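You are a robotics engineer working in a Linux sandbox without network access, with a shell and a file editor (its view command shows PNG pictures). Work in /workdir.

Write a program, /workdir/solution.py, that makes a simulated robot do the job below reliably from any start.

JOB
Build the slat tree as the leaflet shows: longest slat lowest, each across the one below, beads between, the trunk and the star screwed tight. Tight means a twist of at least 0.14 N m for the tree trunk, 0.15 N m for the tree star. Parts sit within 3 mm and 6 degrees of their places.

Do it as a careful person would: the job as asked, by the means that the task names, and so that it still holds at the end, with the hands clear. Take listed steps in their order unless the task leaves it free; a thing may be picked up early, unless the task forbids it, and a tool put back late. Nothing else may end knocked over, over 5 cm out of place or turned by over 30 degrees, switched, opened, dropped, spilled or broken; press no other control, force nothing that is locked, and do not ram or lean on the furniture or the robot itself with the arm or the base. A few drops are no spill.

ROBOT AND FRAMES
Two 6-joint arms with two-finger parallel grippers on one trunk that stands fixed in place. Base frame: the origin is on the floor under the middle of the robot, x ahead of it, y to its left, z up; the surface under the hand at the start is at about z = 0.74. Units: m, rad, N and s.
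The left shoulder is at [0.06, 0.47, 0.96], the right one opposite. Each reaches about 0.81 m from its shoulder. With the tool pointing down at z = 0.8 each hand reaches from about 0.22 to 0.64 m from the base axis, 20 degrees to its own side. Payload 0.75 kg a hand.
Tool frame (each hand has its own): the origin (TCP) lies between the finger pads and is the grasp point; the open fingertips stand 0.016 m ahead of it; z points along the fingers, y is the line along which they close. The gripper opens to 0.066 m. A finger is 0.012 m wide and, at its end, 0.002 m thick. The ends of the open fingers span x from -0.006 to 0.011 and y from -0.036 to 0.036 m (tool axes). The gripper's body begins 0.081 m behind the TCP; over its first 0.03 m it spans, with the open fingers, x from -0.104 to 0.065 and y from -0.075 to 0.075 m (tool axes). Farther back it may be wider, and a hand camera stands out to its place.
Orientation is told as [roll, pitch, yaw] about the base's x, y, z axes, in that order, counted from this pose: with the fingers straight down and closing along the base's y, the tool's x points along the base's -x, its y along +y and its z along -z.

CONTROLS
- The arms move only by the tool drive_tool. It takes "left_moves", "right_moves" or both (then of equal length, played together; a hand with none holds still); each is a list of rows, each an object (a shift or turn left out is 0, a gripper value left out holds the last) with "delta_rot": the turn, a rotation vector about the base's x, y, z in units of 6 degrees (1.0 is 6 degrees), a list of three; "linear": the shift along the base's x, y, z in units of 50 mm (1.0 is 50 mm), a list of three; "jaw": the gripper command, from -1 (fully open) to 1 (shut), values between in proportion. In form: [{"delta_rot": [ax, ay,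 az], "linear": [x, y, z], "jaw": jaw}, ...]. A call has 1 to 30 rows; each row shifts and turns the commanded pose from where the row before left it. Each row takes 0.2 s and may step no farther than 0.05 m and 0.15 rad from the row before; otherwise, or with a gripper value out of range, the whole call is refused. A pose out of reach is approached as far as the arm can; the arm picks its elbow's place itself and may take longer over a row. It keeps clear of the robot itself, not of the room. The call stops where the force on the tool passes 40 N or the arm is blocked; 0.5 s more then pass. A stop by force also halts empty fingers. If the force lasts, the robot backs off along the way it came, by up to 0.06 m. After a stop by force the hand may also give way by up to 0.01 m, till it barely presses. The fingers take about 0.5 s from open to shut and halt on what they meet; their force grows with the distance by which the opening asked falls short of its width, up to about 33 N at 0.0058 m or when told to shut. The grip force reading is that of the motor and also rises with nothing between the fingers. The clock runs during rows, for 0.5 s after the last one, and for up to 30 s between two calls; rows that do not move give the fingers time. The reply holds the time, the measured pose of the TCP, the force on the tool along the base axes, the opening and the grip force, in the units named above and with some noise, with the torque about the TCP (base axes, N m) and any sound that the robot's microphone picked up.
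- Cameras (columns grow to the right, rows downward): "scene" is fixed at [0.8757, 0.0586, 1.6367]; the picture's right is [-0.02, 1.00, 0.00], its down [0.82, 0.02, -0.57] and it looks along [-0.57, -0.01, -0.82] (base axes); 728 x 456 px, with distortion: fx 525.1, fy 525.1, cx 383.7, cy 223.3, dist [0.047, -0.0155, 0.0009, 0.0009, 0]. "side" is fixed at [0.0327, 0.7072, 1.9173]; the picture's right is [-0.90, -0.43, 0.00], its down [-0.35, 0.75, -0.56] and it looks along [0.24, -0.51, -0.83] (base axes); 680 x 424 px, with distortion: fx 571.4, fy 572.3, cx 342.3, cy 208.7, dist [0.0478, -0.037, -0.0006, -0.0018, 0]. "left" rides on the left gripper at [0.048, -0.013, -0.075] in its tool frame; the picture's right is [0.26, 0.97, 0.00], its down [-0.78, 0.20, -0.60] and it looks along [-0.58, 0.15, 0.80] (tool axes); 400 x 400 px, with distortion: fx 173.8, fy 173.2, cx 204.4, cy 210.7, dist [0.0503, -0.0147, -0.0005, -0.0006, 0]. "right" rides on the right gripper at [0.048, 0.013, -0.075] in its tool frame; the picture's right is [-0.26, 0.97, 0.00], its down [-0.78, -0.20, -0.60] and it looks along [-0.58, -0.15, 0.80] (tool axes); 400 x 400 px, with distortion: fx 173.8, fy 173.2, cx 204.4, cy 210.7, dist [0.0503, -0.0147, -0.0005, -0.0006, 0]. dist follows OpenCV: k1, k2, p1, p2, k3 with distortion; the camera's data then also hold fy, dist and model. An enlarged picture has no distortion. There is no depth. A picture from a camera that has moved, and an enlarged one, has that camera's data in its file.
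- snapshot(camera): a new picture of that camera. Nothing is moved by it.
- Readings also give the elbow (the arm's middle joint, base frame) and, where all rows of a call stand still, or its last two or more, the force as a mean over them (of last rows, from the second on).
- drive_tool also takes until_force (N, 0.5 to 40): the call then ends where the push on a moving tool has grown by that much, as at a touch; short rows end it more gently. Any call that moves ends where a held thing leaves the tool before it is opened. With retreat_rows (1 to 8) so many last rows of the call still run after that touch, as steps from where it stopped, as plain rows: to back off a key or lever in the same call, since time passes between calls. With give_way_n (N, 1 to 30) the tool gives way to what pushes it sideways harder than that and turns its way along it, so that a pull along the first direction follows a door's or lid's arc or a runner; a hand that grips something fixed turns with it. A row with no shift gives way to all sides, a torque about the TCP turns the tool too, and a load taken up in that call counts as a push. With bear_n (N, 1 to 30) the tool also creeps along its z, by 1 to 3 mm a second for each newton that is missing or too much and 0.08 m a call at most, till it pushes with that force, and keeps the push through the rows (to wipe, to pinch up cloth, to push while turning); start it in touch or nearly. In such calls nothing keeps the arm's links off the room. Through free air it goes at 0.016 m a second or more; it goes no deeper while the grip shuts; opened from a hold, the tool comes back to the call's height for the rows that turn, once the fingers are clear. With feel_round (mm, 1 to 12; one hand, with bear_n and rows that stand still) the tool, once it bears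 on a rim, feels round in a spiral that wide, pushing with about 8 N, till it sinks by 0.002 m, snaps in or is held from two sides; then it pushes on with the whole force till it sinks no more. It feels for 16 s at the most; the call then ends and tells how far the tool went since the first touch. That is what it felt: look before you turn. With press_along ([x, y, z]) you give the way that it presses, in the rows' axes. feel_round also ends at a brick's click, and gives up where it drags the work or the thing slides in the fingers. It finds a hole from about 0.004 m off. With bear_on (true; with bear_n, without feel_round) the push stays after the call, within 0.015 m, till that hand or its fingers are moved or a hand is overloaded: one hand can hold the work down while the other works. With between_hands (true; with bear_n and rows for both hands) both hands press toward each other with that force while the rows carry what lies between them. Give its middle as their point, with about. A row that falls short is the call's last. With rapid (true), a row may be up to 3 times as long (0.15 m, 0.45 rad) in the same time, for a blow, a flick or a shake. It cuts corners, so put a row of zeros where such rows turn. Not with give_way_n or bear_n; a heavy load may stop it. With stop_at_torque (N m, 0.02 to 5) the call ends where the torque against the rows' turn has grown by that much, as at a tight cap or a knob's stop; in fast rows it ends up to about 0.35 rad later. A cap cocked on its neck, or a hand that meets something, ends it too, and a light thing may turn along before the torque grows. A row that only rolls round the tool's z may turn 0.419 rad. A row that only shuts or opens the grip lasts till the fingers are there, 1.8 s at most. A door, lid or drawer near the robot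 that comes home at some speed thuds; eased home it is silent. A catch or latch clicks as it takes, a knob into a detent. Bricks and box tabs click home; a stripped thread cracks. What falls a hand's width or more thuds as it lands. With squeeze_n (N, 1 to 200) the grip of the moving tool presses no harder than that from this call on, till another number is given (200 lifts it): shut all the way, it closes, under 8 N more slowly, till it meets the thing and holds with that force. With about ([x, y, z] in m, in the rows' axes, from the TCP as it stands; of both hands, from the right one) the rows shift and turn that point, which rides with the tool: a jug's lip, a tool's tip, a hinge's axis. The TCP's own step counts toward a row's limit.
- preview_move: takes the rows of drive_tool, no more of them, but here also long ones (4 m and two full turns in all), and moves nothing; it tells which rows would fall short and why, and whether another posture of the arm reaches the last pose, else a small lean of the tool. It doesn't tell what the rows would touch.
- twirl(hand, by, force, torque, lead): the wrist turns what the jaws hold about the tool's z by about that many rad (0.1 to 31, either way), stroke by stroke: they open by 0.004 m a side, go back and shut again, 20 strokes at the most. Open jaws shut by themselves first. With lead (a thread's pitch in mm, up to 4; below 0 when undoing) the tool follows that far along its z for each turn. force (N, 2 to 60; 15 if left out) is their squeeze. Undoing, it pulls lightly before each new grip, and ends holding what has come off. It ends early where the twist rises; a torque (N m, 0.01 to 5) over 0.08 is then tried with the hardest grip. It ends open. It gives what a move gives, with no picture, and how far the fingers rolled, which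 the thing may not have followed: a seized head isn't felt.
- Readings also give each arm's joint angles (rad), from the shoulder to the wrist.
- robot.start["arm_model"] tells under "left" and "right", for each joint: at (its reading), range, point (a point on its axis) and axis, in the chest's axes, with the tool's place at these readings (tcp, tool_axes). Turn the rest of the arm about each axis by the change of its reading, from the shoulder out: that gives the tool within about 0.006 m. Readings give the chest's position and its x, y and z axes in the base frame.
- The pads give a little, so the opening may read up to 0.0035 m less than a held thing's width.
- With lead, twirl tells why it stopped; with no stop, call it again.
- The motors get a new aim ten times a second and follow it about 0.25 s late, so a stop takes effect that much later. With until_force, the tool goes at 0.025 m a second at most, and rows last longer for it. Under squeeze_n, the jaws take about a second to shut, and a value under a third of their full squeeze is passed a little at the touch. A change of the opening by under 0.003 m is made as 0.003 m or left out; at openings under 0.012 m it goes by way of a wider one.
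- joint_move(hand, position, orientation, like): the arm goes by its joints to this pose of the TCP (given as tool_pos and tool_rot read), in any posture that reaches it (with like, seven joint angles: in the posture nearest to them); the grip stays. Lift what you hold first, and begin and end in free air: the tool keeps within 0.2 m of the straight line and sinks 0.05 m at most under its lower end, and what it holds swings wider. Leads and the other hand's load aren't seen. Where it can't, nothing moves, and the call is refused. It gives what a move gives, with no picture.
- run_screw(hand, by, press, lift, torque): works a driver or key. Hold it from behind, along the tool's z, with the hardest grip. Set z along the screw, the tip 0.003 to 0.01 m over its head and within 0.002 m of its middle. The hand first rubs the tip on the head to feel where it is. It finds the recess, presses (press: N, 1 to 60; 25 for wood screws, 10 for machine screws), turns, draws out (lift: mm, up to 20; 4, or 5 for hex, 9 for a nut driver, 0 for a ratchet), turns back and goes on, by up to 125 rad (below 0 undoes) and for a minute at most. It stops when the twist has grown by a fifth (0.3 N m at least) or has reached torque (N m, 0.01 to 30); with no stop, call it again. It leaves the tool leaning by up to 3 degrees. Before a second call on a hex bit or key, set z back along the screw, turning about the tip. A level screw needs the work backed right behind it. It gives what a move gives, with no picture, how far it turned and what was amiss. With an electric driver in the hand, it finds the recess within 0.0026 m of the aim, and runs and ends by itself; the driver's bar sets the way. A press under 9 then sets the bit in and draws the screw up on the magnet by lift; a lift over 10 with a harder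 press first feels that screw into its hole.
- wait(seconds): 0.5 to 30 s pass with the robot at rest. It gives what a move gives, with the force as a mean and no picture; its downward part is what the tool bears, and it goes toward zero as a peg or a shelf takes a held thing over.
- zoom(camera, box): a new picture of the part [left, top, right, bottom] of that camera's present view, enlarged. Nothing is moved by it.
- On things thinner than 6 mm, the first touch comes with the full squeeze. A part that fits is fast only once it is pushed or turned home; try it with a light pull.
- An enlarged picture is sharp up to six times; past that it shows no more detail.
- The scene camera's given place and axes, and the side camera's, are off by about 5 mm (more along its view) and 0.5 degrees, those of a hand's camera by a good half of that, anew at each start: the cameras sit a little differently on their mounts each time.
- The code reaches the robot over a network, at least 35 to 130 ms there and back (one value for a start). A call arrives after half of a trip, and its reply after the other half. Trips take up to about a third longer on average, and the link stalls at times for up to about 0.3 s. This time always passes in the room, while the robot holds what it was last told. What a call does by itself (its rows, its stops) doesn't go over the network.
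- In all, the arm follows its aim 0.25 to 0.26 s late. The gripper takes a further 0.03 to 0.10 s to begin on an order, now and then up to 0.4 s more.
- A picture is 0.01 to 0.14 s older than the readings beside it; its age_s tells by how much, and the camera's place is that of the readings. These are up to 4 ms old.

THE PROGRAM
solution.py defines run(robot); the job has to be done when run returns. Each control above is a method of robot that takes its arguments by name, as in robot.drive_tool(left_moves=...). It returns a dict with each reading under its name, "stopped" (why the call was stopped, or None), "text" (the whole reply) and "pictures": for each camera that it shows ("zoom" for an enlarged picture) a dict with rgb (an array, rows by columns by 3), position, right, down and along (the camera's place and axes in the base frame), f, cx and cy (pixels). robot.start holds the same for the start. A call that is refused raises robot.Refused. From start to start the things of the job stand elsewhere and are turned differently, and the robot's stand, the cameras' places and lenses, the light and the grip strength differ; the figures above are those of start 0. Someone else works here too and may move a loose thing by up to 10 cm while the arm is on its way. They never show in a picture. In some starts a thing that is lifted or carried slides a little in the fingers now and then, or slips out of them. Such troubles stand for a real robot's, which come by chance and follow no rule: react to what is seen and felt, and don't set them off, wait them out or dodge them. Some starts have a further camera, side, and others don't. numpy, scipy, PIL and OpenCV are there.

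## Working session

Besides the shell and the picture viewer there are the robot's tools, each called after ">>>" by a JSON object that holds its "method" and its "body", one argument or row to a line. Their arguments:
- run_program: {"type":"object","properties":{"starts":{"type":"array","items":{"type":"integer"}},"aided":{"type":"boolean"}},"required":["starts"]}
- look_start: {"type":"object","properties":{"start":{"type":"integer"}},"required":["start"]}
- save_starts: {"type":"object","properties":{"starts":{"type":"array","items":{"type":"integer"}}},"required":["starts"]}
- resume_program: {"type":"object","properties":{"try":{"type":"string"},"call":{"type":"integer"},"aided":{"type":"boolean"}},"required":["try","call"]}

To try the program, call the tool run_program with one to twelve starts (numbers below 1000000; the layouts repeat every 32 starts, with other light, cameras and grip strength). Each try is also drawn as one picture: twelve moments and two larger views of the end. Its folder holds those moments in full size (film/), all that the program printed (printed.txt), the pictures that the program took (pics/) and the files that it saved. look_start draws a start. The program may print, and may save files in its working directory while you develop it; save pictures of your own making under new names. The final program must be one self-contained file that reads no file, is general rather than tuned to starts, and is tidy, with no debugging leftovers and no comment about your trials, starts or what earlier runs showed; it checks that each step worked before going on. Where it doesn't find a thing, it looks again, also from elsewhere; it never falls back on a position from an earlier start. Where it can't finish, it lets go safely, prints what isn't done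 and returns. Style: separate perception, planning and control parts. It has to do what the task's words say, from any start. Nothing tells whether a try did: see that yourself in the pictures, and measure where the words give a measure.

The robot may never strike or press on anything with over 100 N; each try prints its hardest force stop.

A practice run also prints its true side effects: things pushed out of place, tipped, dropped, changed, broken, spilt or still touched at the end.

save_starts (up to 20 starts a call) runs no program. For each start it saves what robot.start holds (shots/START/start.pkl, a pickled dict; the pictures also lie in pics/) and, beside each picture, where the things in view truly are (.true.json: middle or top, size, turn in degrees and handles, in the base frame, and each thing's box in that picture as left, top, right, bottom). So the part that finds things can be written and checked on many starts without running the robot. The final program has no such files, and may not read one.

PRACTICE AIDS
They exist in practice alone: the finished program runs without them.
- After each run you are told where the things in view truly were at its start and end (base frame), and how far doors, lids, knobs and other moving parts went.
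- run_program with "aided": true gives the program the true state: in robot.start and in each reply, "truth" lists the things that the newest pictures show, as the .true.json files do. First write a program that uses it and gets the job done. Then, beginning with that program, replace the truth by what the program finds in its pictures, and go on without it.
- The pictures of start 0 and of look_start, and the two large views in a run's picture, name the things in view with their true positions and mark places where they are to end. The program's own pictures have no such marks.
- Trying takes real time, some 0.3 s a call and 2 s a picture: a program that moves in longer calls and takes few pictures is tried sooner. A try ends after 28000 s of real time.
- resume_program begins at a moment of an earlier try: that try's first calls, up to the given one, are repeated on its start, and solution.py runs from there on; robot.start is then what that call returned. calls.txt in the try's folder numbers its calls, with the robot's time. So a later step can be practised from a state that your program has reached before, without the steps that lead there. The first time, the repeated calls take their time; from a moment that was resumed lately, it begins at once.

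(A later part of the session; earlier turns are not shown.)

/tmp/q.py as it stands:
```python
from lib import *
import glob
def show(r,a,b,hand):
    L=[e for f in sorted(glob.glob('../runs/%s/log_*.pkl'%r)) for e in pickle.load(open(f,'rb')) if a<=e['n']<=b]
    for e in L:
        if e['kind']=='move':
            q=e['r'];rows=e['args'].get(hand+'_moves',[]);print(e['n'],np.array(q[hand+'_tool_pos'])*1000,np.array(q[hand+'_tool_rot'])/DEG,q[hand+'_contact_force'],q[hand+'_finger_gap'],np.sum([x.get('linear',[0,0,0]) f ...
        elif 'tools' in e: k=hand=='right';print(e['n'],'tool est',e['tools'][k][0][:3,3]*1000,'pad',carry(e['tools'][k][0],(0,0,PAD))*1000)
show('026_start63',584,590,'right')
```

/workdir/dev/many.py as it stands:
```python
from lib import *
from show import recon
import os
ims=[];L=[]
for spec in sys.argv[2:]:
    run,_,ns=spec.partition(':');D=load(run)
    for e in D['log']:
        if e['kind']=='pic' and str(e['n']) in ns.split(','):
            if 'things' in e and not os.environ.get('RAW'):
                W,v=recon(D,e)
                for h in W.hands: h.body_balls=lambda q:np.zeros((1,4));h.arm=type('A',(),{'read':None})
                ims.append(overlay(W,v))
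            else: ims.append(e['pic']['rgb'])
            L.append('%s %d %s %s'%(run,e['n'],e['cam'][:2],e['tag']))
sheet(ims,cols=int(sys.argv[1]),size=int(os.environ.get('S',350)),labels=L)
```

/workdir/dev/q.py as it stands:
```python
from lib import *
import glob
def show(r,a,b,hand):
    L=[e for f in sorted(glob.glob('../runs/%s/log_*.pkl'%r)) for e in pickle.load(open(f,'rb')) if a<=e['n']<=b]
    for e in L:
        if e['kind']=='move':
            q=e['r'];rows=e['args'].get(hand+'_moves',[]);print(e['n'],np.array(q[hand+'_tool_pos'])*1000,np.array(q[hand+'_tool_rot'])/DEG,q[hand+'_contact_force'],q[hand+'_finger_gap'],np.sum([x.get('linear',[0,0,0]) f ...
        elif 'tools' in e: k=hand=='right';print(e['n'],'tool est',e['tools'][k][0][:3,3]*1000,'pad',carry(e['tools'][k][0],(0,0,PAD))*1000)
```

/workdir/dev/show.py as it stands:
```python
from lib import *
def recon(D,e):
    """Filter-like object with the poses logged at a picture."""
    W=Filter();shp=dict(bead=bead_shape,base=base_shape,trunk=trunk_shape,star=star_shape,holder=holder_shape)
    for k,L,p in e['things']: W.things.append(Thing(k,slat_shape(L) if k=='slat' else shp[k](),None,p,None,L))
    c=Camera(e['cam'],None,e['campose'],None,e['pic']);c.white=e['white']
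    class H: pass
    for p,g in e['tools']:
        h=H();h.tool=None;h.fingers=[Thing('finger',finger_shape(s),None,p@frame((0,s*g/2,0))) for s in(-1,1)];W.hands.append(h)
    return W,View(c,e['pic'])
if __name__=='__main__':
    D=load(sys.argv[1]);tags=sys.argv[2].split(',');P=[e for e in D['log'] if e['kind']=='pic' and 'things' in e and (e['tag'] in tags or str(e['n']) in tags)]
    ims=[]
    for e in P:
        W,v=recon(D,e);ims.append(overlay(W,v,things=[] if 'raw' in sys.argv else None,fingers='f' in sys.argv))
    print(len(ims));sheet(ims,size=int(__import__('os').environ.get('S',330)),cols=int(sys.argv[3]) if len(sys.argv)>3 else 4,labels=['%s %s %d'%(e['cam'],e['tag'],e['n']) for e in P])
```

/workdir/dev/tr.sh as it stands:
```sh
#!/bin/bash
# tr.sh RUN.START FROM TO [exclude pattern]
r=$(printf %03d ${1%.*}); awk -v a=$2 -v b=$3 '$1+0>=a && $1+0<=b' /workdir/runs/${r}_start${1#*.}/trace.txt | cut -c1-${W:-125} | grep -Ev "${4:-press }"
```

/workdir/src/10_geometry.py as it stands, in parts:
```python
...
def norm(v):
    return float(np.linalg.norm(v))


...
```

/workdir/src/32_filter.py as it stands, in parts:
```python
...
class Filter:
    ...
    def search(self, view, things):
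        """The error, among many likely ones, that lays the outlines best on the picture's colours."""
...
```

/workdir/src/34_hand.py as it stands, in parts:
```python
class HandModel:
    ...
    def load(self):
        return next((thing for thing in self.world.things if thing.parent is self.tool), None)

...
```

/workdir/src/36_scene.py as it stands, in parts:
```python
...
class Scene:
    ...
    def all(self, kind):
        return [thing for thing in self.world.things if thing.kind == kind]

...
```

>>> {"method": "run_program", "body": {
  "starts": [66,98,100,101,102,103,104,105,106,107,108,109],
  "aided": true
}}

```text
start 66: the program ran to its end; ended at 1453 s after 872 calls; force stops 0; side effects: none; picture: runs/029_start66/film.png
truly, at the start (base frame, m): cast stone base middle [0.414, -0.03, 0.758], turned -77.0 degrees; tree slat middle [0.31, 0.209, 0.745], turned -91.0 degrees; barrel bead middle [0.221, -0.105, 0.747], turned 161.0 degrees; tree slat middle [0.51, 0.198, 0.745], turned -87.0 degrees; barrel bead middle [0.274, -0.142, 0.747], turned -155.0 degrees; tree slat middle [0.19, 0.157, 0.745], turned -92.0 degrees; barrel bead middle [0.373, -0.269, 0.747], turned 34.0 degrees; tree slat middle [0.421, 0.24, 0.745], turned -96.0 degrees; barrel bead middle [0.33, -0.148, 0.747], turned -151.0 degrees; tree slat middle [0.238, 0.198, 0.745], turned -85.0 degrees; barrel bead middle [0.242, -0.227, 0.747], turned -97.0 degrees; tree slat middle [0.398, 0.106, 0.745], turned -120.0 degrees; tree trunk middle [0.446, -0.194, 0.838], turned -160.0 degrees; tree star middle [0.474, -0.269, 0.781], turned -70.0 degrees; trunk holder middle [0.46, -0.232, 0.748], turned -70.0 degrees; ring quarter middle [0.331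, -0.435, 0.749], turned -88.0 degrees
truly, at the end (base frame, m): cast stone base middle [0.338, -0.041, 0.758], turned -67.0 degrees; tree slat middle [0.337, -0.041, 0.805], turned 135.0 degrees; barrel bead middle [0.338, -0.04, 0.921], turned 165.0 degrees; tree slat middle [0.338, -0.04, 0.831], turned -134.0 degrees; barrel bead middle [0.338, -0.04, 0.844], turned 160.0 degrees; tree slat middle [0.338, -0.04, 0.857], turned 135.0 degrees; barrel bead middle [0.338, -0.041, 0.895], turned 70.0 degrees; tree slat middle [0.338, -0.04, 0.882], turned 44.0 degrees; barrel bead middle [0.338, -0.04, 0.818], turned -156.0 degrees; tree slat middle [0.338, -0.04, 0.908], turned 133.0 degrees; barrel bead middle [0.338, -0.04, 0.869], turned -149.0 degrees; tree slat middle [0.338, -0.04, 0.934], turned -133.0 degrees; tree trunk middle [0.338, -0.041, 0.858], turned 4.0 degrees; tree star middle [0.338, -0.041, 0.973], turned -32.0 degrees; ring quarter middle [0.226, -0.435, 0.749], turned -92.0 degrees; ring quarter middle [0.331, -0.435, 0.749], turned -88.0 degrees
To thread slat 3: the slat was out of reach
The tree is built.
calls 872 sim 1451 real 2295 cpu 112

start 98: the program ran to its end; ended at 1456 s after 887 calls; force stops 0; side effects: none; picture: runs/029_start98/film.png
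truly, at the start (base frame, m): cast stone base middle [0.414, -0.03, 0.758], turned -77.0 degrees; tree slat middle [0.31, 0.209, 0.745], turned -91.0 degrees; barrel bead middle [0.221, -0.105, 0.747], turned 161.0 degrees; tree slat middle [0.51, 0.198, 0.745], turned -87.0 degrees; barrel bead middle [0.274, -0.142, 0.747], turned -155.0 degrees; tree slat middle [0.19, 0.157, 0.745], turned -92.0 degrees; barrel bead middle [0.373, -0.269, 0.747], turned 34.0 degrees; tree slat middle [0.421, 0.24, 0.745], turned -96.0 degrees; barrel bead middle [0.33, -0.148, 0.747], turned -151.0 degrees; tree slat middle [0.238, 0.198, 0.745], turned -85.0 degrees; barrel bead middle [0.242, -0.227, 0.747], turned -97.0 degrees; tree slat middle [0.398, 0.106, 0.745], turned -120.0 degrees; tree trunk middle [0.446, -0.194, 0.838], turned -160.0 degrees; tree star middle [0.474, -0.269, 0.781], turned -70.0 degrees; trunk holder middle [0.46, -0.232, 0.748], turned -70.0 degrees; ring quarter middle [0.331, -0.435, 0.749], turned -88.0 degrees
truly, at the end (base frame, m): cast stone base middle [0.335, -0.042, 0.758], turned -64.0 degrees; tree slat middle [0.335, -0.041, 0.805], turned 141.0 degrees; barrel bead middle [0.334, -0.042, 0.921], turned -135.0 degrees; tree slat middle [0.335, -0.042, 0.831], turned -130.0 degrees; barrel bead middle [0.335, -0.042, 0.844], turned -164.0 degrees; tree slat middle [0.335, -0.042, 0.857], turned 142.0 degrees; barrel bead middle [0.334, -0.042, 0.895], turned 56.0 degrees; tree slat middle [0.334, -0.042, 0.882], turned 51.0 degrees; barrel bead middle [0.335, -0.042, 0.818], turned -103.0 degrees; tree slat middle [0.334, -0.042, 0.908], turned 140.0 degrees; barrel bead middle [0.335, -0.042, 0.869], turned -165.0 degrees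; tree slat middle [0.334, -0.041, 0.934], turned -130.0 degrees; tree trunk middle [0.335, -0.042, 0.858], turned 1.0 degrees; tree star middle [0.335, -0.042, 0.973], turned -32.0 degrees; ring quarter middle [0.226, -0.435, 0.749], turned -92.0 degrees; ring quarter middle [0.331, -0.435, 0.749], turned -88.0 degrees
To thread slat 3: the slat was out of reach
The tree is built.
calls 887 sim 1454 real 2473 cpu 113

start 100: the program ran to its end; ended at 1388 s after 897 calls; force stops 0; side effects: none; picture: runs/029_start100/film.png
truly, at the start (base frame, m): cast stone base middle [0.308, -0.024, 0.758], turned -102.0 degrees; tree slat middle [0.408, 0.215, 0.745], turned -88.0 degrees; barrel bead middle [0.398, -0.036, 0.747], turned 55.0 degrees; tree slat middle [0.575, 0.282, 0.745], turned -88.0 degrees; barrel bead middle [0.443, -0.066, 0.747], turned 44.0 degrees; tree slat middle [0.285, 0.181, 0.745], turned -94.0 degrees; barrel bead middle [0.428, -0.111, 0.747], turned 146.0 degrees; tree slat middle [0.532, 0.273, 0.745], turned -91.0 degrees; barrel bead middle [0.395, -0.223, 0.747], turned -170.0 degrees; tree slat middle [0.337, 0.202, 0.745], turned -91.0 degrees; barrel bead middle [0.408, -0.164, 0.747], turned -161.0 degrees; tree slat middle [0.453, 0.259, 0.745], turned -91.0 degrees; tree trunk middle [0.519, -0.098, 0.838], turned -157.0 degrees; tree star middle [0.55, -0.171, 0.781], turned -67.0 degrees; trunk holder middle [0.534, -0.134, 0.748], turned -67.0 degrees; ring quarter middle [0.326, -0.385, 0.749], turned -92.0 degrees
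truly, at the end (base frame, m): cast stone base middle [0.31, -0.035, 0.758], turned -117.0 degrees; tree slat middle [0.31, -0.035, 0.805], turned 136.0 degrees; barrel bead middle [0.31, -0.035, 0.921], turned -5.0 degrees; tree slat middle [0.31, -0.036, 0.831], turned -132.0 degrees; barrel bead middle [0.31, -0.035, 0.818], turned 54.0 degrees; tree slat middle [0.31, -0.036, 0.857], turned 138.0 degrees; barrel bead middle [0.309, -0.036, 0.844], turned -155.0 degrees; tree slat middle [0.31, -0.035, 0.882], turned 46.0 degrees; barrel bead middle [0.31, -0.036, 0.895], turned -171.0 degrees; tree slat middle [0.31, -0.036, 0.908], turned 135.0 degrees; barrel bead middle [0.31, -0.036, 0.869], turned -163.0 degrees; tree slat middle [0.31, -0.035, 0.934], turned 46.0 degrees; tree trunk middle [0.31, -0.035, 0.858], turned -151.0 degrees; tree star middle [0.31, -0.035, 0.973], turned -48.0 degrees; ring quarter middle [0.326, -0.385, 0.749], turned -92.0 degrees; ring quarter middle [0.431, -0.385, 0.749], turned -88.0 degrees
To set the base within reach: the base slipped out of the left hand
DROP thread bead 1
To thread bead 1: the bead slipped out of the right hand
DROP thread bead 2
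To thread bead 2: the bead slipped out of the right hand
DROP thread bead 4
To thread bead 4: the bead slipped out of the right hand
The tree is built.
calls 897 sim 1386 real 2196 cpu 115

start 101: the program ran to its end; ended at 1552 s after 959 calls; force stops 0; side effects: none; picture: runs/029_start101/film.png
truly, at the start (base frame, m): cast stone base middle [0.391, 0.109, 0.758], turned 140.0 degrees; tree slat middle [0.369, 0.332, 0.745], turned -94.0 degrees; barrel bead middle [0.271, 0.012, 0.747], turned 168.0 degrees; tree slat middle [0.526, 0.356, 0.745], turned -86.0 degrees; barrel bead middle [0.395, -0.025, 0.747], turned -154.0 degrees; tree slat middle [0.253, 0.225, 0.745], turned -85.0 degrees; barrel bead middle [0.3, -0.066, 0.747], turned 156.0 degrees; tree slat middle [0.471, 0.363, 0.745], turned -86.0 degrees; barrel bead middle [0.334, -0.005, 0.747], turned -21.0 degrees; tree slat middle [0.311, 0.305, 0.745], turned -97.0 degrees; barrel bead middle [0.242, -0.097, 0.747], turned -148.0 degrees; tree slat middle [0.434, 0.233, 0.745], turned -115.0 degrees; tree trunk middle [0.493, -0.06, 0.838], turned 167.0 degrees; tree star middle [0.476, -0.138, 0.781], turned -103.0 degrees; trunk holder middle [0.484, -0.099, 0.748], turned -103.0 degrees; ring quarter middle [0.276, -0.285, 0.749], turned -92.0 degrees
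truly, at the end (base frame, m): cast stone base middle [0.342, -0.083, 0.758], turned 128.0 degrees; tree slat middle [0.342, -0.083, 0.805], turned 143.0 degrees; barrel bead middle [0.342, -0.083, 0.818], turned 131.0 degrees; tree slat middle [0.342, -0.083, 0.831], turned 54.0 degrees; barrel bead middle [0.342, -0.083, 0.844], turned -152.0 degrees; tree slat middle [0.342, -0.083, 0.857], turned 144.0 degrees; barrel bead middle [0.342, -0.083, 0.87], turned 148.0 degrees; tree slat middle [0.342, -0.083, 0.882], turned -126.0 degrees; barrel bead middle [0.342, -0.083, 0.895], turned -31.0 degrees; tree slat middle [0.342, -0.083, 0.908], turned 143.0 degrees; barrel bead middle [0.342, -0.083, 0.921], turned 56.0 degrees; tree slat middle [0.342, -0.083, 0.934], turned 54.0 degrees; tree trunk middle [0.342, -0.083, 0.858], turned -173.0 degrees; tree star middle [0.342, -0.083, 0.973], turned -35.0 degrees; ring quarter middle [0.488, -0.482, 0.749], turned -68.0 degrees; ring quarter middle [0.381, -0.285, 0.749], turned -88.0 degrees
DROP thread bead 1
To thread bead 1: the bead slipped out of the right hand
DROP thread bead 2
To thread bead 2: the bead slipped out of the left hand
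DROP thread bead 4
To thread bead 4: the bead slipped out of the right hand
The tree is built.
calls 959 sim 1549 real 2384 cpu 126

start 102: the program ran to its end; ended at 1250 s after 787 calls; force stops 0; side effects: none; picture: runs/029_start102/film.png
truly, at the start (base frame, m): cast stone base middle [0.409, 0.044, 0.758], turned -100.0 degrees; tree slat middle [0.369, 0.256, 0.745], turned -94.0 degrees; barrel bead middle [0.28, 0.02, 0.747], turned 147.0 degrees; tree slat middle [0.526, 0.269, 0.745], turned -92.0 degrees; barrel bead middle [0.384, -0.11, 0.747], turned 178.0 degrees; tree slat middle [0.228, 0.24, 0.745], turned -92.0 degrees; barrel bead middle [0.281, -0.128, 0.747], turned -151.0 degrees; tree slat middle [0.475, 0.239, 0.745], turned -90.0 degrees; barrel bead middle [0.365, -0.223, 0.747], turned 150.0 degrees; tree slat middle [0.294, 0.149, 0.745], turned -103.0 degrees; barrel bead middle [0.354, -0.267, 0.747], turned 144.0 degrees; tree slat middle [0.424, 0.257, 0.745], turned -81.0 degrees; tree trunk middle [0.442, -0.125, 0.838], turned -177.0 degrees; tree star middle [0.446, -0.205, 0.781], turned -87.0 degrees; trunk holder middle [0.444, -0.165, 0.748], turned -87.0 degrees; ring quarter middle [0.381, -0.385, 0.749], turned -88.0 degrees
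truly, at the end (base frame, m): cast stone base middle [0.339, -0.036, 0.758], turned -115.0 degrees; tree slat middle [0.339, -0.035, 0.805], turned 144.0 degrees; barrel bead middle [0.339, -0.035, 0.869], turned -79.0 degrees; tree slat middle [0.339, -0.035, 0.83], turned 55.0 degrees; barrel bead middle [0.369, -0.046, 0.869], turned 87.0 degrees; tree slat middle [0.339, -0.035, 0.856], turned -36.0 degrees; barrel bead middle [0.367, -0.064, 0.818], turned -131.0 degrees; tree slat middle [0.339, -0.035, 0.882], turned 54.0 degrees; tree slat middle [0.294, 0.149, 0.745], turned -103.0 degrees; tree slat middle [0.424, 0.257, 0.745], turned -81.0 degrees; tree trunk middle [0.339, -0.036, 0.858], turned -15.0 degrees; tree star middle [0.446, -0.205, 0.781], turned -87.0 degrees; ring quarter middle [0.276, -0.385, 0.749], turned -92.0 degrees; ring quarter middle [0.381, -0.385, 0.749], turned -88.0 degrees; trunk holder middle [0.444, -0.165, 0.748], turned -87.0 degrees; ring quarter middle [0.486, -0.386, 0.749], turned -87.0 degrees
To set the base within reach: the bead was out of reach
DROP thread bead 1
To thread bead 1: the bead slipped out of the right hand
DROP thread bead 2
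To thread bead 2: the bead slipped out of the right hand
DROP thread bead 4
To thread bead 4: the bead slipped out of the right hand
To thread bead 4: no bead is to be seen
To thread bead 4: no bead is to be seen
To thread bead 4: no bead is to be seen
To thread bead 4: no bead is to be seen
To thread bead 4: no bead is to be seen
To thread bead 4: no bead is to be seen
Not done: thread bead 4; thread slat 5; set slat 5 across; thread bead 5; thread slat 6; set slat 6 across; check the slats; put the star on; screw the star tight; check the tree
calls 787 sim 1250 real 1382 cpu 101

start 103: the program ran to its end; ended at 1380 s after 899 calls; force stops 0; side effects: none; picture: runs/029_start103/film.png
truly, at the start (base frame, m): cast stone base middle [0.439, 0.083, 0.758], turned -100.0 degrees; tree slat middle [0.466, 0.25, 0.745], turned -89.0 degrees; barrel bead middle [0.477, -0.071, 0.747], turned -161.0 degrees; tree slat middle [0.652, 0.226, 0.745], turned -92.0 degrees; barrel bead middle [0.613, -0.008, 0.747], turned -44.0 degrees; tree slat middle [0.34, 0.239, 0.745], turned -87.0 degrees; barrel bead middle [0.456, -0.148, 0.747], turned -42.0 degrees; tree slat middle [0.575, 0.128, 0.745], turned -113.0 degrees; barrel bead middle [0.47, -0.217, 0.747], turned 165.0 degrees; tree slat middle [0.395, 0.236, 0.745], turned 75.0 degrees; barrel bead middle [0.33, -0.204, 0.747], turned 92.0 degrees; tree slat middle [0.549, 0.238, 0.745], turned -84.0 degrees; tree trunk middle [0.61, -0.128, 0.838], turned 158.0 degrees; tree star middle [0.58, -0.202, 0.781], turned -112.0 degrees
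truly, at the end (base frame, m): cast stone base middle [0.345, -0.048, 0.758], turned -118.0 degrees; tree slat middle [0.344, -0.049, 0.805], turned 144.0 degrees; barrel bead middle [0.344, -0.049, 0.818], turned -161.0 degrees; tree slat middle [0.344, -0.049, 0.831], turned -125.0 degrees; barrel bead middle [0.345, -0.049, 0.921], turned -47.0 degrees; tree slat middle [0.344, -0.048, 0.856], turned 146.0 degrees; barrel bead middle [0.344, -0.048, 0.844], turned -16.0 degrees; tree slat middle [0.345, -0.049, 0.882], turned -124.0 degrees; barrel bead middle [0.344, -0.049, 0.895], turned 151.0 degrees; tree slat middle [0.345, -0.049, 0.908], turned -39.0 degrees; barrel bead middle [0.345, -0.048, 0.869], turned 113.0 degrees; tree slat middle [0.345, -0.048, 0.934], turned -126.0 degrees; tree trunk middle [0.345, -0.048, 0.858], turned -121.0 degrees; tree star middle [0.345, -0.048, 0.973], turned 153.0 degrees; ring quarter middle [0.376, -0.385, 0.749], turned -92.0 degrees
DROP put the trunk on the base
To put the trunk on the base: the trunk does not go over its pin
The tree is built.
calls 899 sim 1378 real 2277 cpu 104

start 104: the program ran to its end; ended at 1353 s after 864 calls; force stops 0; side effects: none; picture: runs/029_start104/film.png
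truly, at the start (base frame, m): cast stone base middle [0.399, -0.002, 0.758], turned -12.0 degrees; tree slat middle [0.357, 0.207, 0.745], turned -86.0 degrees; barrel bead middle [0.298, -0.037, 0.747], turned -57.0 degrees; tree slat middle [0.554, 0.145, 0.745], turned -88.0 degrees; barrel bead middle [0.438, -0.162, 0.747], turned -169.0 degrees; tree slat middle [0.258, 0.109, 0.745], turned 89.0 degrees; barrel bead middle [0.41, -0.261, 0.747], turned 173.0 degrees; tree slat middle [0.487, 0.132, 0.745], turned -93.0 degrees; barrel bead middle [0.249, -0.199, 0.747], turned 159.0 degrees; tree slat middle [0.309, 0.2, 0.745], turned -87.0 degrees; barrel bead middle [0.397, -0.316, 0.747], turned -170.0 degrees; tree slat middle [0.427, 0.187, 0.745], turned -85.0 degrees; tree trunk middle [0.52, -0.07, 0.838], turned -175.0 degrees; tree star middle [0.527, -0.149, 0.781], turned -85.0 degrees; trunk holder middle [0.523, -0.11, 0.748], turned -85.0 degrees; ring quarter middle [0.276, -0.435, 0.749], turned -92.0 degrees
truly, at the end (base frame, m): cast stone base middle [0.365, -0.064, 0.758], turned -22.0 degrees; tree slat middle [0.364, -0.064, 0.805], turned 149.0 degrees; barrel bead middle [0.364, -0.063, 0.921], turned -89.0 degrees; tree slat middle [0.365, -0.064, 0.831], turned -121.0 degrees; barrel bead middle [0.364, -0.064, 0.818], turned -144.0 degrees; tree slat middle [0.364, -0.064, 0.857], turned -32.0 degrees; barrel bead middle [0.364, -0.064, 0.869], turned -151.0 degrees; tree slat middle [0.364, -0.064, 0.882], turned -121.0 degrees; barrel bead middle [0.365, -0.064, 0.844], turned 73.0 degrees; tree slat middle [0.364, -0.064, 0.908], turned 148.0 degrees; barrel bead middle [0.364, -0.064, 0.895], turned -151.0 degrees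; tree slat middle [0.364, -0.063, 0.934], turned 59.0 degrees; tree trunk middle [0.365, -0.064, 0.858], turned -167.0 degrees; tree star middle [0.365, -0.064, 0.973], turned -22.0 degrees; ring quarter middle [0.276, -0.435, 0.749], turned -92.0 degrees; ring quarter middle [0.381, -0.435, 0.749], turned -88.0 degrees
DROP put the trunk on the base
To put the trunk on the base: the trunk slipped out of the right hand
The tree is built.
calls 864 sim 1350 real 2225 cpu 101

start 105: the program ran to its end; ended at 1654 s after 999 calls; force stops 1, the hardest at 40 N; side effects: none; picture: runs/029_start105/film.png
truly, at the start (base frame, m): cast stone base middle [0.493, 0.083, 0.758], turned -164.0 degrees; tree slat middle [0.429, 0.276, 0.745], turned -89.0 degrees; barrel bead middle [0.347, -0.023, 0.747], turned -178.0 degrees; tree slat middle [0.593, 0.312, 0.745], turned -84.0 degrees; barrel bead middle [0.429, -0.039, 0.747], turned 167.0 degrees; tree slat middle [0.304, 0.296, 0.745], turned -83.0 degrees; barrel bead middle [0.286, -0.07, 0.747], turned -167.0 degrees; tree slat middle [0.529, 0.343, 0.745], turned -84.0 degrees; barrel bead middle [0.422, -0.179, 0.747], turned 160.0 degrees; tree slat middle [0.366, 0.268, 0.745], turned -79.0 degrees; barrel bead middle [0.329, -0.162, 0.747], turned 178.0 degrees; tree slat middle [0.472, 0.279, 0.745], turned -92.0 degrees; tree trunk middle [0.549, -0.064, 0.838], turned -178.0 degrees; tree star middle [0.552, -0.144, 0.781], turned -88.0 degrees; trunk holder middle [0.551, -0.104, 0.748], turned -88.0 degrees; ring quarter middle [0.326, -0.335, 0.749], turned -92.0 degrees
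truly, at the end (base frame, m): cast stone base middle [0.374, -0.09, 0.758], turned 179.0 degrees; tree slat middle [0.375, -0.09, 0.805], turned 82.0 degrees; barrel bead middle [0.374, -0.09, 0.895], turned 161.0 degrees; tree slat middle [0.375, -0.09, 0.83], turned -8.0 degrees; barrel bead middle [0.374, -0.09, 0.921], turned 169.0 degrees; tree slat middle [0.375, -0.09, 0.856], turned 81.0 degrees; tree slat middle [0.374, -0.09, 0.882], turned -9.0 degrees; barrel bead middle [0.375, -0.09, 0.818], turned -146.0 degrees; tree slat middle [0.375, -0.089, 0.908], turned 84.0 degrees; barrel bead middle [0.374, -0.09, 0.869], turned -153.0 degrees; tree slat middle [0.375, -0.09, 0.934], turned 172.0 degrees; tree trunk middle [0.374, -0.09, 0.858], turned -155.0 degrees; tree star middle [0.559, -0.205, 0.767], turned 90.0 degrees; ring quarter middle [0.326, -0.335, 0.749], turned -92.0 degrees; ring quarter middle [0.431, -0.335, 0.749], turned -88.0 degrees; ring quarter middle [0.538, -0.532, 0.749], turned -67.0 degrees
To thread slat 2: the slat is not where it was
DROP put the star on
To put the star on: the star slipped out of the right hand
To put the star on: no star is to be seen
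To put the star on: the left hand was stopped: stopped in row 5 (left hand): the force on the tool passed its limit at 40 N (the readings are from after the stop); the commanded pose is now the measured one
To put the star on: the star is not where it was
To put the star on: no star is to be seen
To put the star on: no star is to be seen
To put the star on: no star is to be seen
Not done: put the star on; screw the star tight; check the tree
calls 999 sim 1654 real 1932 cpu 172

start 106: the program ran to its end; ended at 1514 s after 959 calls; force stops 2, the hardest at 40 N; side effects: none; picture: runs/029_start106/film.png
truly, at the start (base frame, m): cast stone base middle [0.564, 0.093, 0.758], turned 129.0 degrees; tree slat middle [0.476, 0.279, 0.745], turned -92.0 degrees; barrel bead middle [0.349, 0.026, 0.747], turned -180.0 degrees; tree slat middle [0.637, 0.3, 0.745], turned -92.0 degrees; barrel bead middle [0.47, -0.052, 0.747], turned -38.0 degrees; tree slat middle [0.351, 0.227, 0.745], turned -89.0 degrees; barrel bead middle [0.466, -0.097, 0.747], turned -165.0 degrees; tree slat middle [0.594, 0.246, 0.745], turned -91.0 degrees; barrel bead middle [0.386, -0.084, 0.747], turned -169.0 degrees; tree slat middle [0.418, 0.226, 0.745], turned -98.0 degrees; barrel bead middle [0.356, -0.224, 0.747], turned 35.0 degrees; tree slat middle [0.539, 0.259, 0.745], turned -74.0 degrees; tree trunk middle [0.545, -0.049, 0.838], turned -168.0 degrees; tree star middle [0.562, -0.127, 0.781], turned -78.0 degrees; trunk holder middle [0.554, -0.088, 0.748], turned -78.0 degrees; ring quarter middle [0.376, -0.335, 0.749], turned -92.0 degrees
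truly, at the end (base frame, m): cast stone base middle [0.366, -0.069, 0.758], turned 97.0 degrees; tree slat middle [0.366, -0.069, 0.805], turned 155.0 degrees; barrel bead middle [0.366, -0.069, 0.818], turned 107.0 degrees; tree slat middle [0.366, -0.069, 0.83], turned -114.0 degrees; barrel bead middle [0.366, -0.069, 0.869], turned -21.0 degrees; tree slat middle [0.366, -0.068, 0.856], turned 156.0 degrees; barrel bead middle [0.366, -0.068, 0.921], turned 157.0 degrees; tree slat middle [0.366, -0.069, 0.882], turned -114.0 degrees; barrel bead middle [0.365, -0.069, 0.895], turned 132.0 degrees; tree slat middle [0.366, -0.069, 0.908], turned 157.0 degrees; barrel bead middle [0.366, -0.069, 0.843], turned 18.0 degrees; tree slat middle [0.365, -0.068, 0.934], turned -114.0 degrees; tree trunk middle [0.366, -0.069, 0.858], turned -162.0 degrees; tree star middle [0.547, -0.069, 0.764], turned -179.0 degrees; ring quarter middle [0.376, -0.335, 0.749], turned -92.0 degrees; ring quarter middle [0.481, -0.336, 0.749], turned -88.0 degrees
DROP put the star on
To put the star on: the star slipped out of the right hand
To put the star on: no star is to be seen
To put the star on: no star is to be seen
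To put the star on: no star is to be seen
To put the star on: the left hand was stopped: stopped in row 5 (left hand): the force on the tool passed its limit at 40 N (the readings are from after the stop); the commanded pose is now the measured one
To put the star on: no star is to be seen
To put the star on: the left hand was stopped: stopped in row 5 (left hand): the force on the tool passed its limit at 40 N (the readings are from after the stop); the commanded pose is now the measured one
Not done: put the star on; screw the star tight; check the tree
calls 959 sim 1514 real 1672 cpu 145

start 107: the program ran to its end; ended at 896 s after 540 calls; force stops 2, the hardest at 40 N; side effects: none; picture: runs/029_start107/film.png
truly, at the start (base frame, m): cast stone base middle [0.392, -0.035, 0.758], turned -121.0 degrees; tree slat middle [0.416, 0.15, 0.745], turned -89.0 degrees; barrel bead middle [0.393, -0.131, 0.747], turned 177.0 degrees; tree slat middle [0.588, 0.188, 0.745], turned -100.0 degrees; barrel bead middle [0.393, -0.183, 0.747], turned -165.0 degrees; tree slat middle [0.268, 0.096, 0.745], turned -89.0 degrees; barrel bead middle [0.297, -0.269, 0.747], turned -176.0 degrees; tree slat middle [0.522, 0.104, 0.745], turned -88.0 degrees; barrel bead middle [0.344, -0.2, 0.747], turned -3.0 degrees; tree slat middle [0.355, 0.096, 0.745], turned -80.0 degrees; barrel bead middle [0.36, -0.32, 0.747], turned 41.0 degrees; tree slat middle [0.47, 0.12, 0.745], turned -75.0 degrees; tree trunk middle [0.513, -0.197, 0.838], turned 170.0 degrees; tree star middle [0.5, -0.276, 0.781], turned -100.0 degrees; trunk holder middle [0.507, -0.237, 0.748], turned -100.0 degrees; ring quarter middle [0.326, -0.485, 0.749], turned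 -92.0 degrees
truly, at the end (base frame, m): cast stone base middle [0.334, -0.047, 0.758], turned -125.0 degrees; tree slat middle [0.333, -0.048, 0.805], turned 109.0 degrees; barrel bead middle [0.333, -0.047, 0.818], turned -164.0 degrees; tree slat middle [0.334, -0.047, 0.83], turned -61.0 degrees; barrel bead middle [0.334, -0.047, 0.843], turned -82.0 degrees; barrel bead middle [0.297, -0.269, 0.747], turned -176.0 degrees; tree slat middle [0.522, 0.104, 0.745], turned -88.0 degrees; barrel bead middle [0.344, -0.2, 0.747], turned -3.0 degrees; tree slat middle [0.355, 0.096, 0.745], turned -80.0 degrees; barrel bead middle [0.36, -0.32, 0.747], turned 41.0 degrees; tree slat middle [0.47, 0.12, 0.745], turned -75.0 degrees; tree trunk middle [0.334, -0.047, 0.858], turned -172.0 degrees; tree star middle [0.5, -0.276, 0.781], turned -99.0 degrees; ring quarter middle [0.326, -0.485, 0.749], turned -92.0 degrees; trunk holder middle [0.507, -0.237, 0.748], turned -99.0 degrees
DROP thread slat 2
To thread slat 2: the slat slipped out of the left hand
DROP thread slat 3
To thread slat 3: the slat slipped out of the right hand
To thread slat 3: no slat is to be seen
To thread slat 3: the left hand was stopped: stopped in row 5 (left hand): the force on the tool passed its limit at 40 N (the readings are from after the stop); the commanded pose is now the measured one
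To thread slat 3: no slat is to be seen
To thread slat 3: no slat is to be seen
To thread slat 3: the left hand was stopped: stopped in row 5 (left hand): the force on the tool passed its limit at 40 N (the readings are from after the stop); the commanded pose is now the measured one
To thread slat 3: no slat is to be seen
Not done: thread slat 3; set slat 3 across; thread bead 3; thread slat 4; set slat 4 across; thread bead 4; thread slat 5; set slat 5 across; thread bead 5; thread slat 6; set slat 6 across; check the slats; put the star on; screw the star tight; check the tree
calls 540 sim 896 real 1000 cpu 94

start 108: the program ran to its end; ended at 1413 s after 891 calls; force stops 0; side effects: none; picture: runs/029_start108/film.png
truly, at the start (base frame, m): cast stone base middle [0.401, 0.001, 0.758], turned 18.0 degrees; tree slat middle [0.469, 0.202, 0.745], turned -86.0 degrees; barrel bead middle [0.401, -0.154, 0.747], turned -156.0 degrees; tree slat middle [0.636, 0.201, 0.745], turned -86.0 degrees; barrel bead middle [0.442, -0.113, 0.747], turned -179.0 degrees; tree slat middle [0.316, 0.177, 0.745], turned -86.0 degrees; barrel bead middle [0.515, -0.087, 0.747], turned 180.0 degrees; tree slat middle [0.572, 0.206, 0.745], turned -87.0 degrees; barrel bead middle [0.48, -0.165, 0.747], turned 169.0 degrees; tree slat middle [0.367, 0.141, 0.745], turned -95.0 degrees; barrel bead middle [0.351, -0.16, 0.747], turned -52.0 degrees; tree slat middle [0.522, 0.216, 0.745], turned -88.0 degrees; tree trunk middle [0.555, -0.165, 0.838], turned -146.0 degrees; tree star middle [0.599, -0.231, 0.781], turned -56.0 degrees
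truly, at the end (base frame, m): cast stone base middle [0.333, -0.045, 0.758], turned 12.0 degrees; tree slat middle [0.333, -0.045, 0.805], turned 146.0 degrees; barrel bead middle [0.333, -0.045, 0.869], turned -162.0 degrees; tree slat middle [0.333, -0.044, 0.831], turned -123.0 degrees; barrel bead middle [0.333, -0.045, 0.844], turned -144.0 degrees; tree slat middle [0.333, -0.044, 0.856], turned -34.0 degrees; barrel bead middle [0.333, -0.044, 0.895], turned -171.0 degrees; tree slat middle [0.333, -0.044, 0.882], turned -123.0 degrees; barrel bead middle [0.333, -0.044, 0.921], turned -166.0 degrees; tree slat middle [0.333, -0.044, 0.908], turned -35.0 degrees; barrel bead middle [0.333, -0.045, 0.818], turned -41.0 degrees; tree slat middle [0.333, -0.044, 0.934], turned -123.0 degrees; tree trunk middle [0.333, -0.045, 0.858], turned -111.0 degrees; tree star middle [0.333, -0.045, 0.973], turned -10.0 degrees; ring quarter middle [0.376, -0.435, 0.749], turned -92.0 degrees
DROP thread slat 2
To thread slat 2: the slat slipped out of the left hand
DROP thread slat 3
To thread slat 3: the slat slipped out of the left hand
DROP thread slat 5
To thread slat 5: the slat slipped out of the left hand
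The tree is built.
calls 891 sim 1410 real 2280 cpu 118

start 109: the program ran to its end; ended at 1419 s after 894 calls; force stops 0; side effects: none; picture: runs/029_start109/film.png
truly, at the start (base frame, m): cast stone base middle [0.474, 0.051, 0.758], turned -71.0 degrees; tree slat middle [0.42, 0.272, 0.745], turned -83.0 degrees; barrel bead middle [0.283, -0.042, 0.747], turned -137.0 degrees; tree slat middle [0.603, 0.198, 0.745], turned -92.0 degrees; barrel bead middle [0.484, -0.083, 0.747], turned -163.0 degrees; tree slat middle [0.288, 0.151, 0.745], turned -76.0 degrees; barrel bead middle [0.432, -0.078, 0.747], turned -142.0 degrees; tree slat middle [0.536, 0.266, 0.745], turned -71.0 degrees; barrel bead middle [0.395, -0.168, 0.747], turned -150.0 degrees; tree slat middle [0.356, 0.204, 0.745], turned -99.0 degrees; barrel bead middle [0.324, -0.27, 0.747], turned 170.0 degrees; tree slat middle [0.473, 0.25, 0.745], turned -94.0 degrees; tree trunk middle [0.553, -0.073, 0.838], turned 177.0 degrees; tree star middle [0.549, -0.153, 0.781], turned -93.0 degrees; trunk holder middle [0.551, -0.113, 0.748], turned -93.0 degrees; ring quarter middle [0.326, -0.385, 0.749], turned -92.0 degrees
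truly, at the end (base frame, m): cast stone base middle [0.335, -0.031, 0.758], turned -96.0 degrees; tree slat middle [0.336, -0.031, 0.805], turned 141.0 degrees; barrel bead middle [0.335, -0.031, 0.895], turned 141.0 degrees; tree slat middle [0.335, -0.032, 0.831], turned -128.0 degrees; barrel bead middle [0.335, -0.032, 0.869], turned -180.0 degrees; tree slat middle [0.335, -0.032, 0.857], turned 142.0 degrees; barrel bead middle [0.335, -0.031, 0.921], turned -168.0 degrees; tree slat middle [0.335, -0.032, 0.882], turned -129.0 degrees; barrel bead middle [0.336, -0.031, 0.818], turned -133.0 degrees; tree slat middle [0.336, -0.031, 0.908], turned 140.0 degrees; barrel bead middle [0.335, -0.032, 0.844], turned -150.0 degrees; tree slat middle [0.335, -0.031, 0.934], turned 51.0 degrees; tree trunk middle [0.335, -0.031, 0.858], turned -160.0 degrees; tree star middle [0.335, -0.031, 0.973], turned -33.0 degrees; ring quarter middle [0.326, -0.385, 0.749], turned -92.0 degrees; ring quarter middle [0.431, -0.385, 0.749], turned -88.0 degrees
DROP set the base within reach
To set the base within reach: the base slipped out of the left hand
The tree is built.
calls 894 sim 1417 real 2276 cpu 107
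```

```bash
cd /workdir; rm -rf runs/029_*/pics; grep -n "DROP\|!!\|SETBACK" runs/029_start107/trace.txt | cut -c1-100; cd dev; cat > r1.py <<'E'
from q import *
import re
T=open('../runs/029_start107/trace.txt').read();n=int(re.search(r'(\d+) +\d+ +!! stopped in row \d+ \(left',T)[1])
show('029_start107',n-9,n+1,'left')
show('029_start107',n-1,n,'right')
E
python r1.py
```

```text
222: 293   493    DROP thread slat 2 14 20
223: 294   499    !! None ['heard: thud']
224: 294   499    SETBACK the slat slipped out of the left hand
338: 415   675    DROP thread slat 3 16 22
339: 416   682    !! None ['heard: thud']
340: 416   682    SETBACK the slat slipped out of the right hand
365: 446   735   SETBACK no slat is to be seen
368: 447   737    !! stopped in row 5 (left hand): the force on the tool passed its limit at 40 N (t
369: 447   737    SETBACK the left hand was stopped: stopped in row 5 (left hand): the force on the 
394: 477   786   SETBACK no slat is to be seen
419: 507   837   SETBACK no slat is to be seen
422: 508   839    !! stopped in row 5 (left hand): the force on the tool passed its limit at 40 N (t
423: 508   839    SETBACK the left hand was stopped: stopped in row 5 (left hand): the force on the 
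448: 538   889   SETBACK no slat is to be seen
438 tool est [301.03 100.32 899.85] pad [301.01 100.25 889.85]
439 [297.3 102.1 899.7] [  -0.8    0.  -112.7] [-0.1, 0.6, 2.2] 0.0 0.0
440 tool est [300.25 100.89 898.54] pad [300.23 100.85 888.54]
441 [297.3 102.3 899.4] [  -0.92    0.   -112.7 ] [-1.1, 1.2, 1.8] 0.0 0.0
442 tool est [300.27 101.12 898.23] pad [300.23 101.09 888.23]
443 [297.1 102.4 899. ] [  -0.92    0.   -112.7 ] [-1.4, 1.4, 1.6] 0.0 0.0
444 tool est [300.08 101.23 897.83] pad [300.04 101.2  887.83]
445 [297.1 108.2 889.9] [  -2.01    1.43 -112.7 ] [0.9, 2.3, -9.6] 0.0 0.0
446 tool est [300.11 107.03 888.68] pad [299.99 107.3  878.68]
447 [284.9 129.7 886.5] [  -5.21    4.58 -103.76] [-2.6, 4.0, -1.0] 0.0 [-82.92 166.94 147.28]
448 [ 215.6  269.5 1034.3] [  0.     0.06 -49.62] [4.8, -4.9, 1.6] 0.0 [-72.1  147.92 143.58]
446 tool est [299.66 -92.92 910.44] pad [299.66 -92.51 900.45]
447 [ 297.4 -101.9  894.5] [  1.09   1.38 114.88] [-1.4, -2.5, -0.9] 0.0 0.0
```

View /workdir/runs/029_start107/film.png

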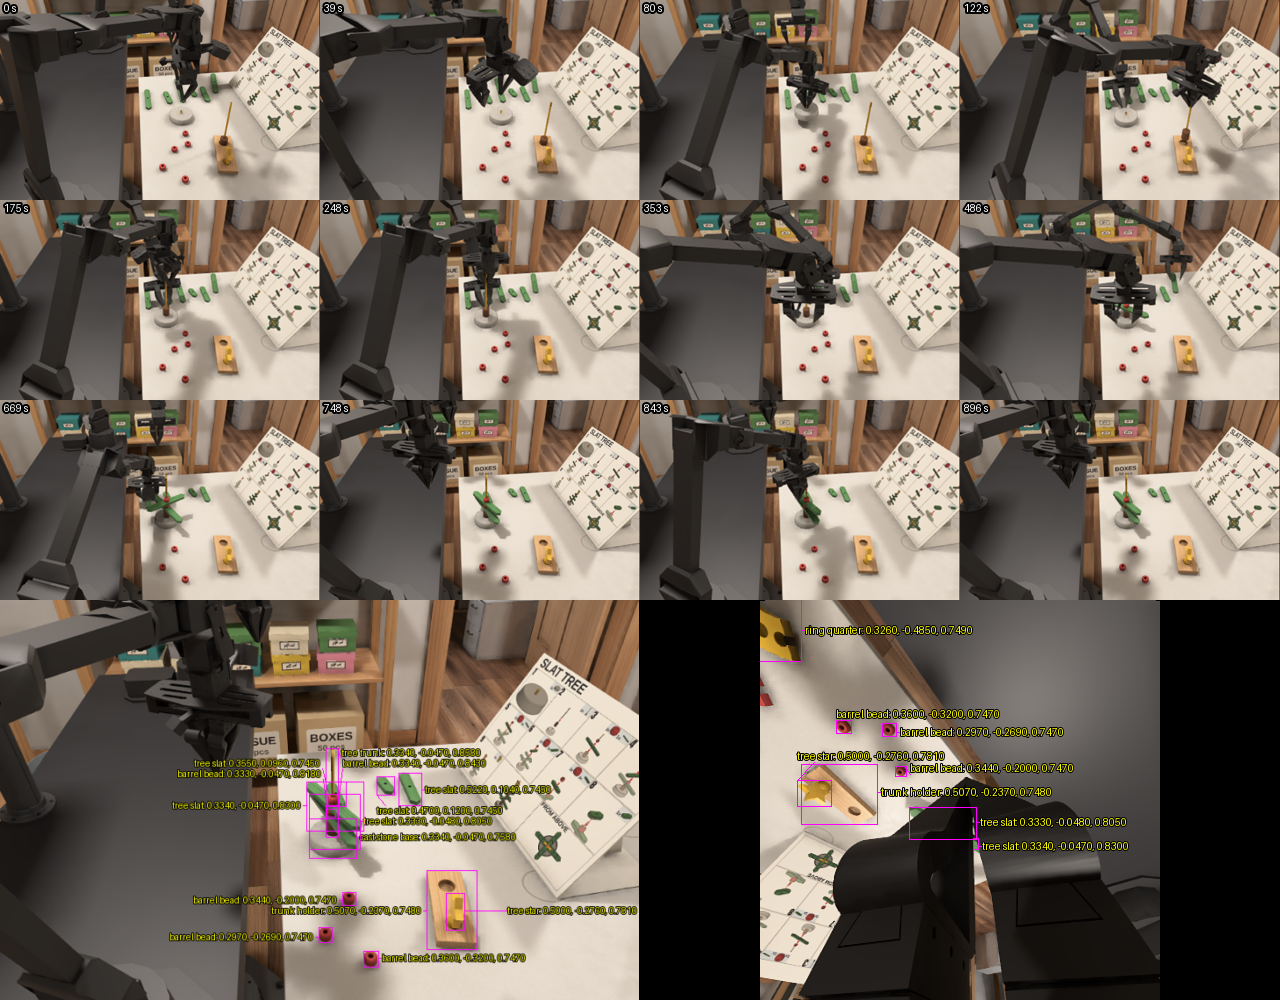

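```bash
cd /workdir; W=150 dev/tr.sh 29.102 30 75 "press " | cut -c1-170 | head -40; grep -B14 -m1 "SETBACK" runs/029_start105/trace.txt | cut -c1-150;  grep -B8 -m1 "SETBACK" runs/029_start100/trace.txt | cut -c1-150
```

```text
  30    55    . sc 0.6mm 0.1deg ba9 sl9 sl9 sl9 sl9 sl9 sl9 be9 be9 be9 be9 be9 ho9 st8 tr9 0.3s
  30    55    . si 3.7mm 0.4deg ba9 sl9 sl9 sl9 sl9 sl9 sl9 be9 be9 be9 be9 be9 ho9 st9 tr9 0.4s
  31    55    . scz 1.1mm 0.1deg ba9 sl9 sl9 be9 be9 BE4 be9 be9 ho9 st9 tr9 0.4s
  32    55    . scz 1.9mm 0.1deg ba9 sl9 sl9 sl9 sl9 sl9 sl9 BE1 be9 ho9 tr9 be9 0.6s
  33    55    . scz 0.8mm 0.0deg ba9 sl9 sl9 be9 be9 BE0 be9 ho9 st9 tr9 be9 0.4s
  34    55    . scz 0.3mm 0.0deg ba9 sl9 sl9 sl9 sl9 sl9 be9 ho9 0.2s
  34    55    = base(3,4) slat165(3,3) slat115(3,3) slat65(3,3) slat90(3,4) slat190(3,3) slat140(3,3) bead(3,4) bead(3,4) bead(3,4) bead(3,4) holder(3
  34    55  place_base
  35    63   pick G(left bead lean0 off0 c0.00)
  38    69    . le 2.5mm 0.1deg ba9 sl9 be9 be9 ho9 st9 tr9 be9 0.2s
  40    72    . le 0.8mm 0.1deg ba9 sl9 be8 be9 be9 ho9 st9 tr9 be9 0.2s
  44    78    holds (True, 0.0186)
  46    80    . le 0.1mm 0.0deg ba8 sl9 be9 ho9 st9 tr9 be9 0.2s
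  47    80    . lez 0.1mm 0.0deg be9 0.1s
  47    80    = ('gap 18.6', 'in hand', '[0.7 0.3 0.5]', '[-0.3 -1.4  0. ]')
  47    80   put_aside left
  47    80    set_down left
  48    80     . scz 0.9mm 0.0deg ba9 sl9 sl9 sl9 sl9 sl9 sl9 be9 be9 0.2s
  51    88     . le 0.9mm 0.1deg ba9 sl9 sl9 sl9 sl9 sl9 be9 ho9 0.2s
  60   101     . le 0.2mm 0.0deg ba9 sl9 sl9 sl9 sl9 sl9 be9 ho9 st9 tr9 0.3s
  61   105   pick G(right bead lean-15 off0 c0.13)
  64   110    . ri 0.6mm 0.2deg ba7 be9 ho9 tr8 be9 0.4s
  66   113    . ri 0.4mm 0.1deg ba8 be9 ho9 tr9 be9 0.2s
  70   120    holds (True, 0.0186)
  72   122    . ri 0.6mm 0.1deg ba8 be9 ho9 tr8 be9 0.5s
  73   122    . riz 0.1mm 0.1deg ho9 be8! 0.1s
  73   122      again ri be8!(14)
  73   122      again ri be7!(26)
  73   122      again ri BE5(68)
  73   122    = ('gap 18.6', 'in hand', '[-1.3  0.4 -1.2]', '[ 0.1 -0.6  0. ]')
  73   122   put_aside right
  73   122    set_down right
  75   122     . scz 0.3mm 0.0deg ba9 be9 be9 ho9 st9 tr9 be9 0.2s
  75   122     . siz 2.6mm 0.2deg ba9 BE0 be7 0.2s
 408   673    press right [ -0.4   0.2 -20. ] lag [ -1.3  -1.5 -11.2] z 911.1
 409   676    press right [ -0.3   0.1 -20. ] lag [ -1.   -1.2 -12.3] z 892.2
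 410   678    press right [  0.2   0.3 -20. ] lag [ -0.9  -1.  -12.2] z 872.2
 411   681    press right [  0.1   0.2 -13.7] lag [ -0.6  -1.  -12.2] z 858.4
 415   687   . lez 0.8mm 0.2deg ba9 sl9 be9 tr9 0.2s
 416   687   . ri 0.7mm 0.2deg ba9 sl9 sl8 be9 be9 be9 be9 be9 tr7 ho9 st9 0.2s
 416   687  add_layer
 417   692   pick G(left slat165 lean50 off0 c0.44)
 420   698    . le 2.0mm 0.2deg ba9 sl8 sl9 sl8 be9 tr2? 0.4s
 422   701    . le 0.4mm 0.0deg ba7 SL5 sl9 sl7 be9 0.4s
 422   701      again le SL5(11)
 423   701    . lez 0.1mm 0.1deg SL4 sl8? 0.2s
 423   701      again le sl6(38)
 423   701    . le 0.1mm 0.0deg ba7 SL5 sl9 sl7 be9 0.5s
 423   701    SETBACK the slat is not where it was
  69   120    holds (True, 0.0068)
  71   122    . le 0.2mm 0.0deg ba9 be9 0.1s
  72   122    . lez 0.0mm 0.0deg  0.1s
  72   122    = ('gap 6.8', 'in hand', '[-0.8 -0.1 -1.5]', '[ 0.2 -0.   0. ]')
  72   122   set_down left
  73   122    . scz 0.1mm 0.0deg ba9 sl9 sl9 be9 be9 be9 be9 be9 tr9 sl9 0.3s
  75   125    . le 0.1mm 0.0deg ba9 be9 0.1s
  77   128    !! stopped in row 4 (left hand): the held thing left the tool; the commanded pose is now the measured one []
  77   128    SETBACK the base slipped out of the left hand
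```

```bash
cd /workdir; W=150 dev/tr.sh 29.102 75 125 "press " | cut -c1-170 | head -36; cd dev; sed -i 's/027_start52/X/' r1.py; cat > bt.py <<'E'
from q import *
import sys
a,b=sys.argv[1].split('.');name={'bead':'barrel bead','slat':'tree slat','base':'cast stone base','star':'tree star','trunk':'tree trunk'}[sys.argv[2]];hi=int(sys.argv[3]) if len(sys.argv)>3 else 9999
L=[e for f in sorted(glob.glob('../runs/%03d_start%s/log_*.pkl'%(int(a),b))) for e in pickle.load(open(f,'rb'))]
seen=[]
for e in L:
    if e['kind']=='pic' and e.get('truth') and e['n']<hi:
        for t in e['truth']:
            if t['name']==name and t['centre'][2]<0.78:
                if all(norm(np.array(t['centre'])-s)>.006 for s in seen): print(e['n'],t['centre'],t['yaw'],t['tilt'],end='; ');seen.append(t['centre'])
E
python bt.py 29.102 bead 200; python many.py 4 29.102:30,31,32,75 29.105:420,422,423
```

```text
  75   122     . scz 0.3mm 0.0deg ba9 be9 be9 ho9 st9 tr9 be9 0.2s
  75   122     . siz 2.6mm 0.2deg ba9 BE0 be7 0.2s
  79   135     . ri 1.1mm 0.1deg BA3 be9 be9 ho9 tr9 BE5 0.5s
  79   135       again ri BE5(23)
  79   135       again ri be9(26)
  79   135       again ri BE5(24)
  89   149     . ri 0.2mm 0.1deg BA3 be9 be9 ho9 tr7 be9 0.3s
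  90   153   pick G(left base lean15 off0 c0.13)
  93   156    . le 1.1mm 0.2deg ba9 0.1s
  94   156    . lez 0.9mm 0.1deg ba9 0.1s
  96   159    . le 0.2mm 0.0deg ba9 ho9 0.1s
 100   165    holds (True, 0.0068)
 102   167    . le 0.0mm 0.0deg ba9 0.1s
 103   167    . lez 0.0mm 0.0deg  0.0s
 103   167    = ('gap 6.8', 'in hand', '[-1.2  0.1  1.6]', '[-0.  -0.3 -0. ]')
 103   167   set_down left
 105   167    . scz 0.2mm 0.0deg ba9 sl9 sl8? be9 be9 be9 ho9 st9 tr9 be9 0.3s
 105   167    . siz 0.9mm 0.0deg ba8 sl9 sl9 sl9 be9 be9 be9 be9 ho9 st9 tr9 be9 0.3s
 107   170    . le 0.3mm 0.1deg ba9 be9 ho9 0.1s
 115   182    . le 0.3mm 0.1deg ba9 be9 be7 ho8 st8 0.2s
 115   182  set_trunk
 116   186   pick G(right trunk lean0 off0 c0.00)
 119   191    . ri 1.1mm 0.2deg ba9 sl9 sl9 be9 be9 ho9 st9 tr9 0.2s
 120   191    . riz 0.9mm 0.2deg ho9 tr8 0.1s
 122   195    . ri 0.4mm 0.2deg ba9 be9 be9 ho9 st9 tr9 0.2s
3 [0.28, 0.02, 0.747] 147.0 0; 3 [0.384, -0.11, 0.747] 178.0 0; 3 [0.281, -0.128, 0.747] -151.0 0; 3 [0.365, -0.223, 0.747] 150.0 0; 3 [0.354, -0.267, 0.747] 144.0 0; 60 [0.345, 0.135, 0.747] 142.0 0; 89 [0.327, -0.208, 0.747] 79.0 0; 
```

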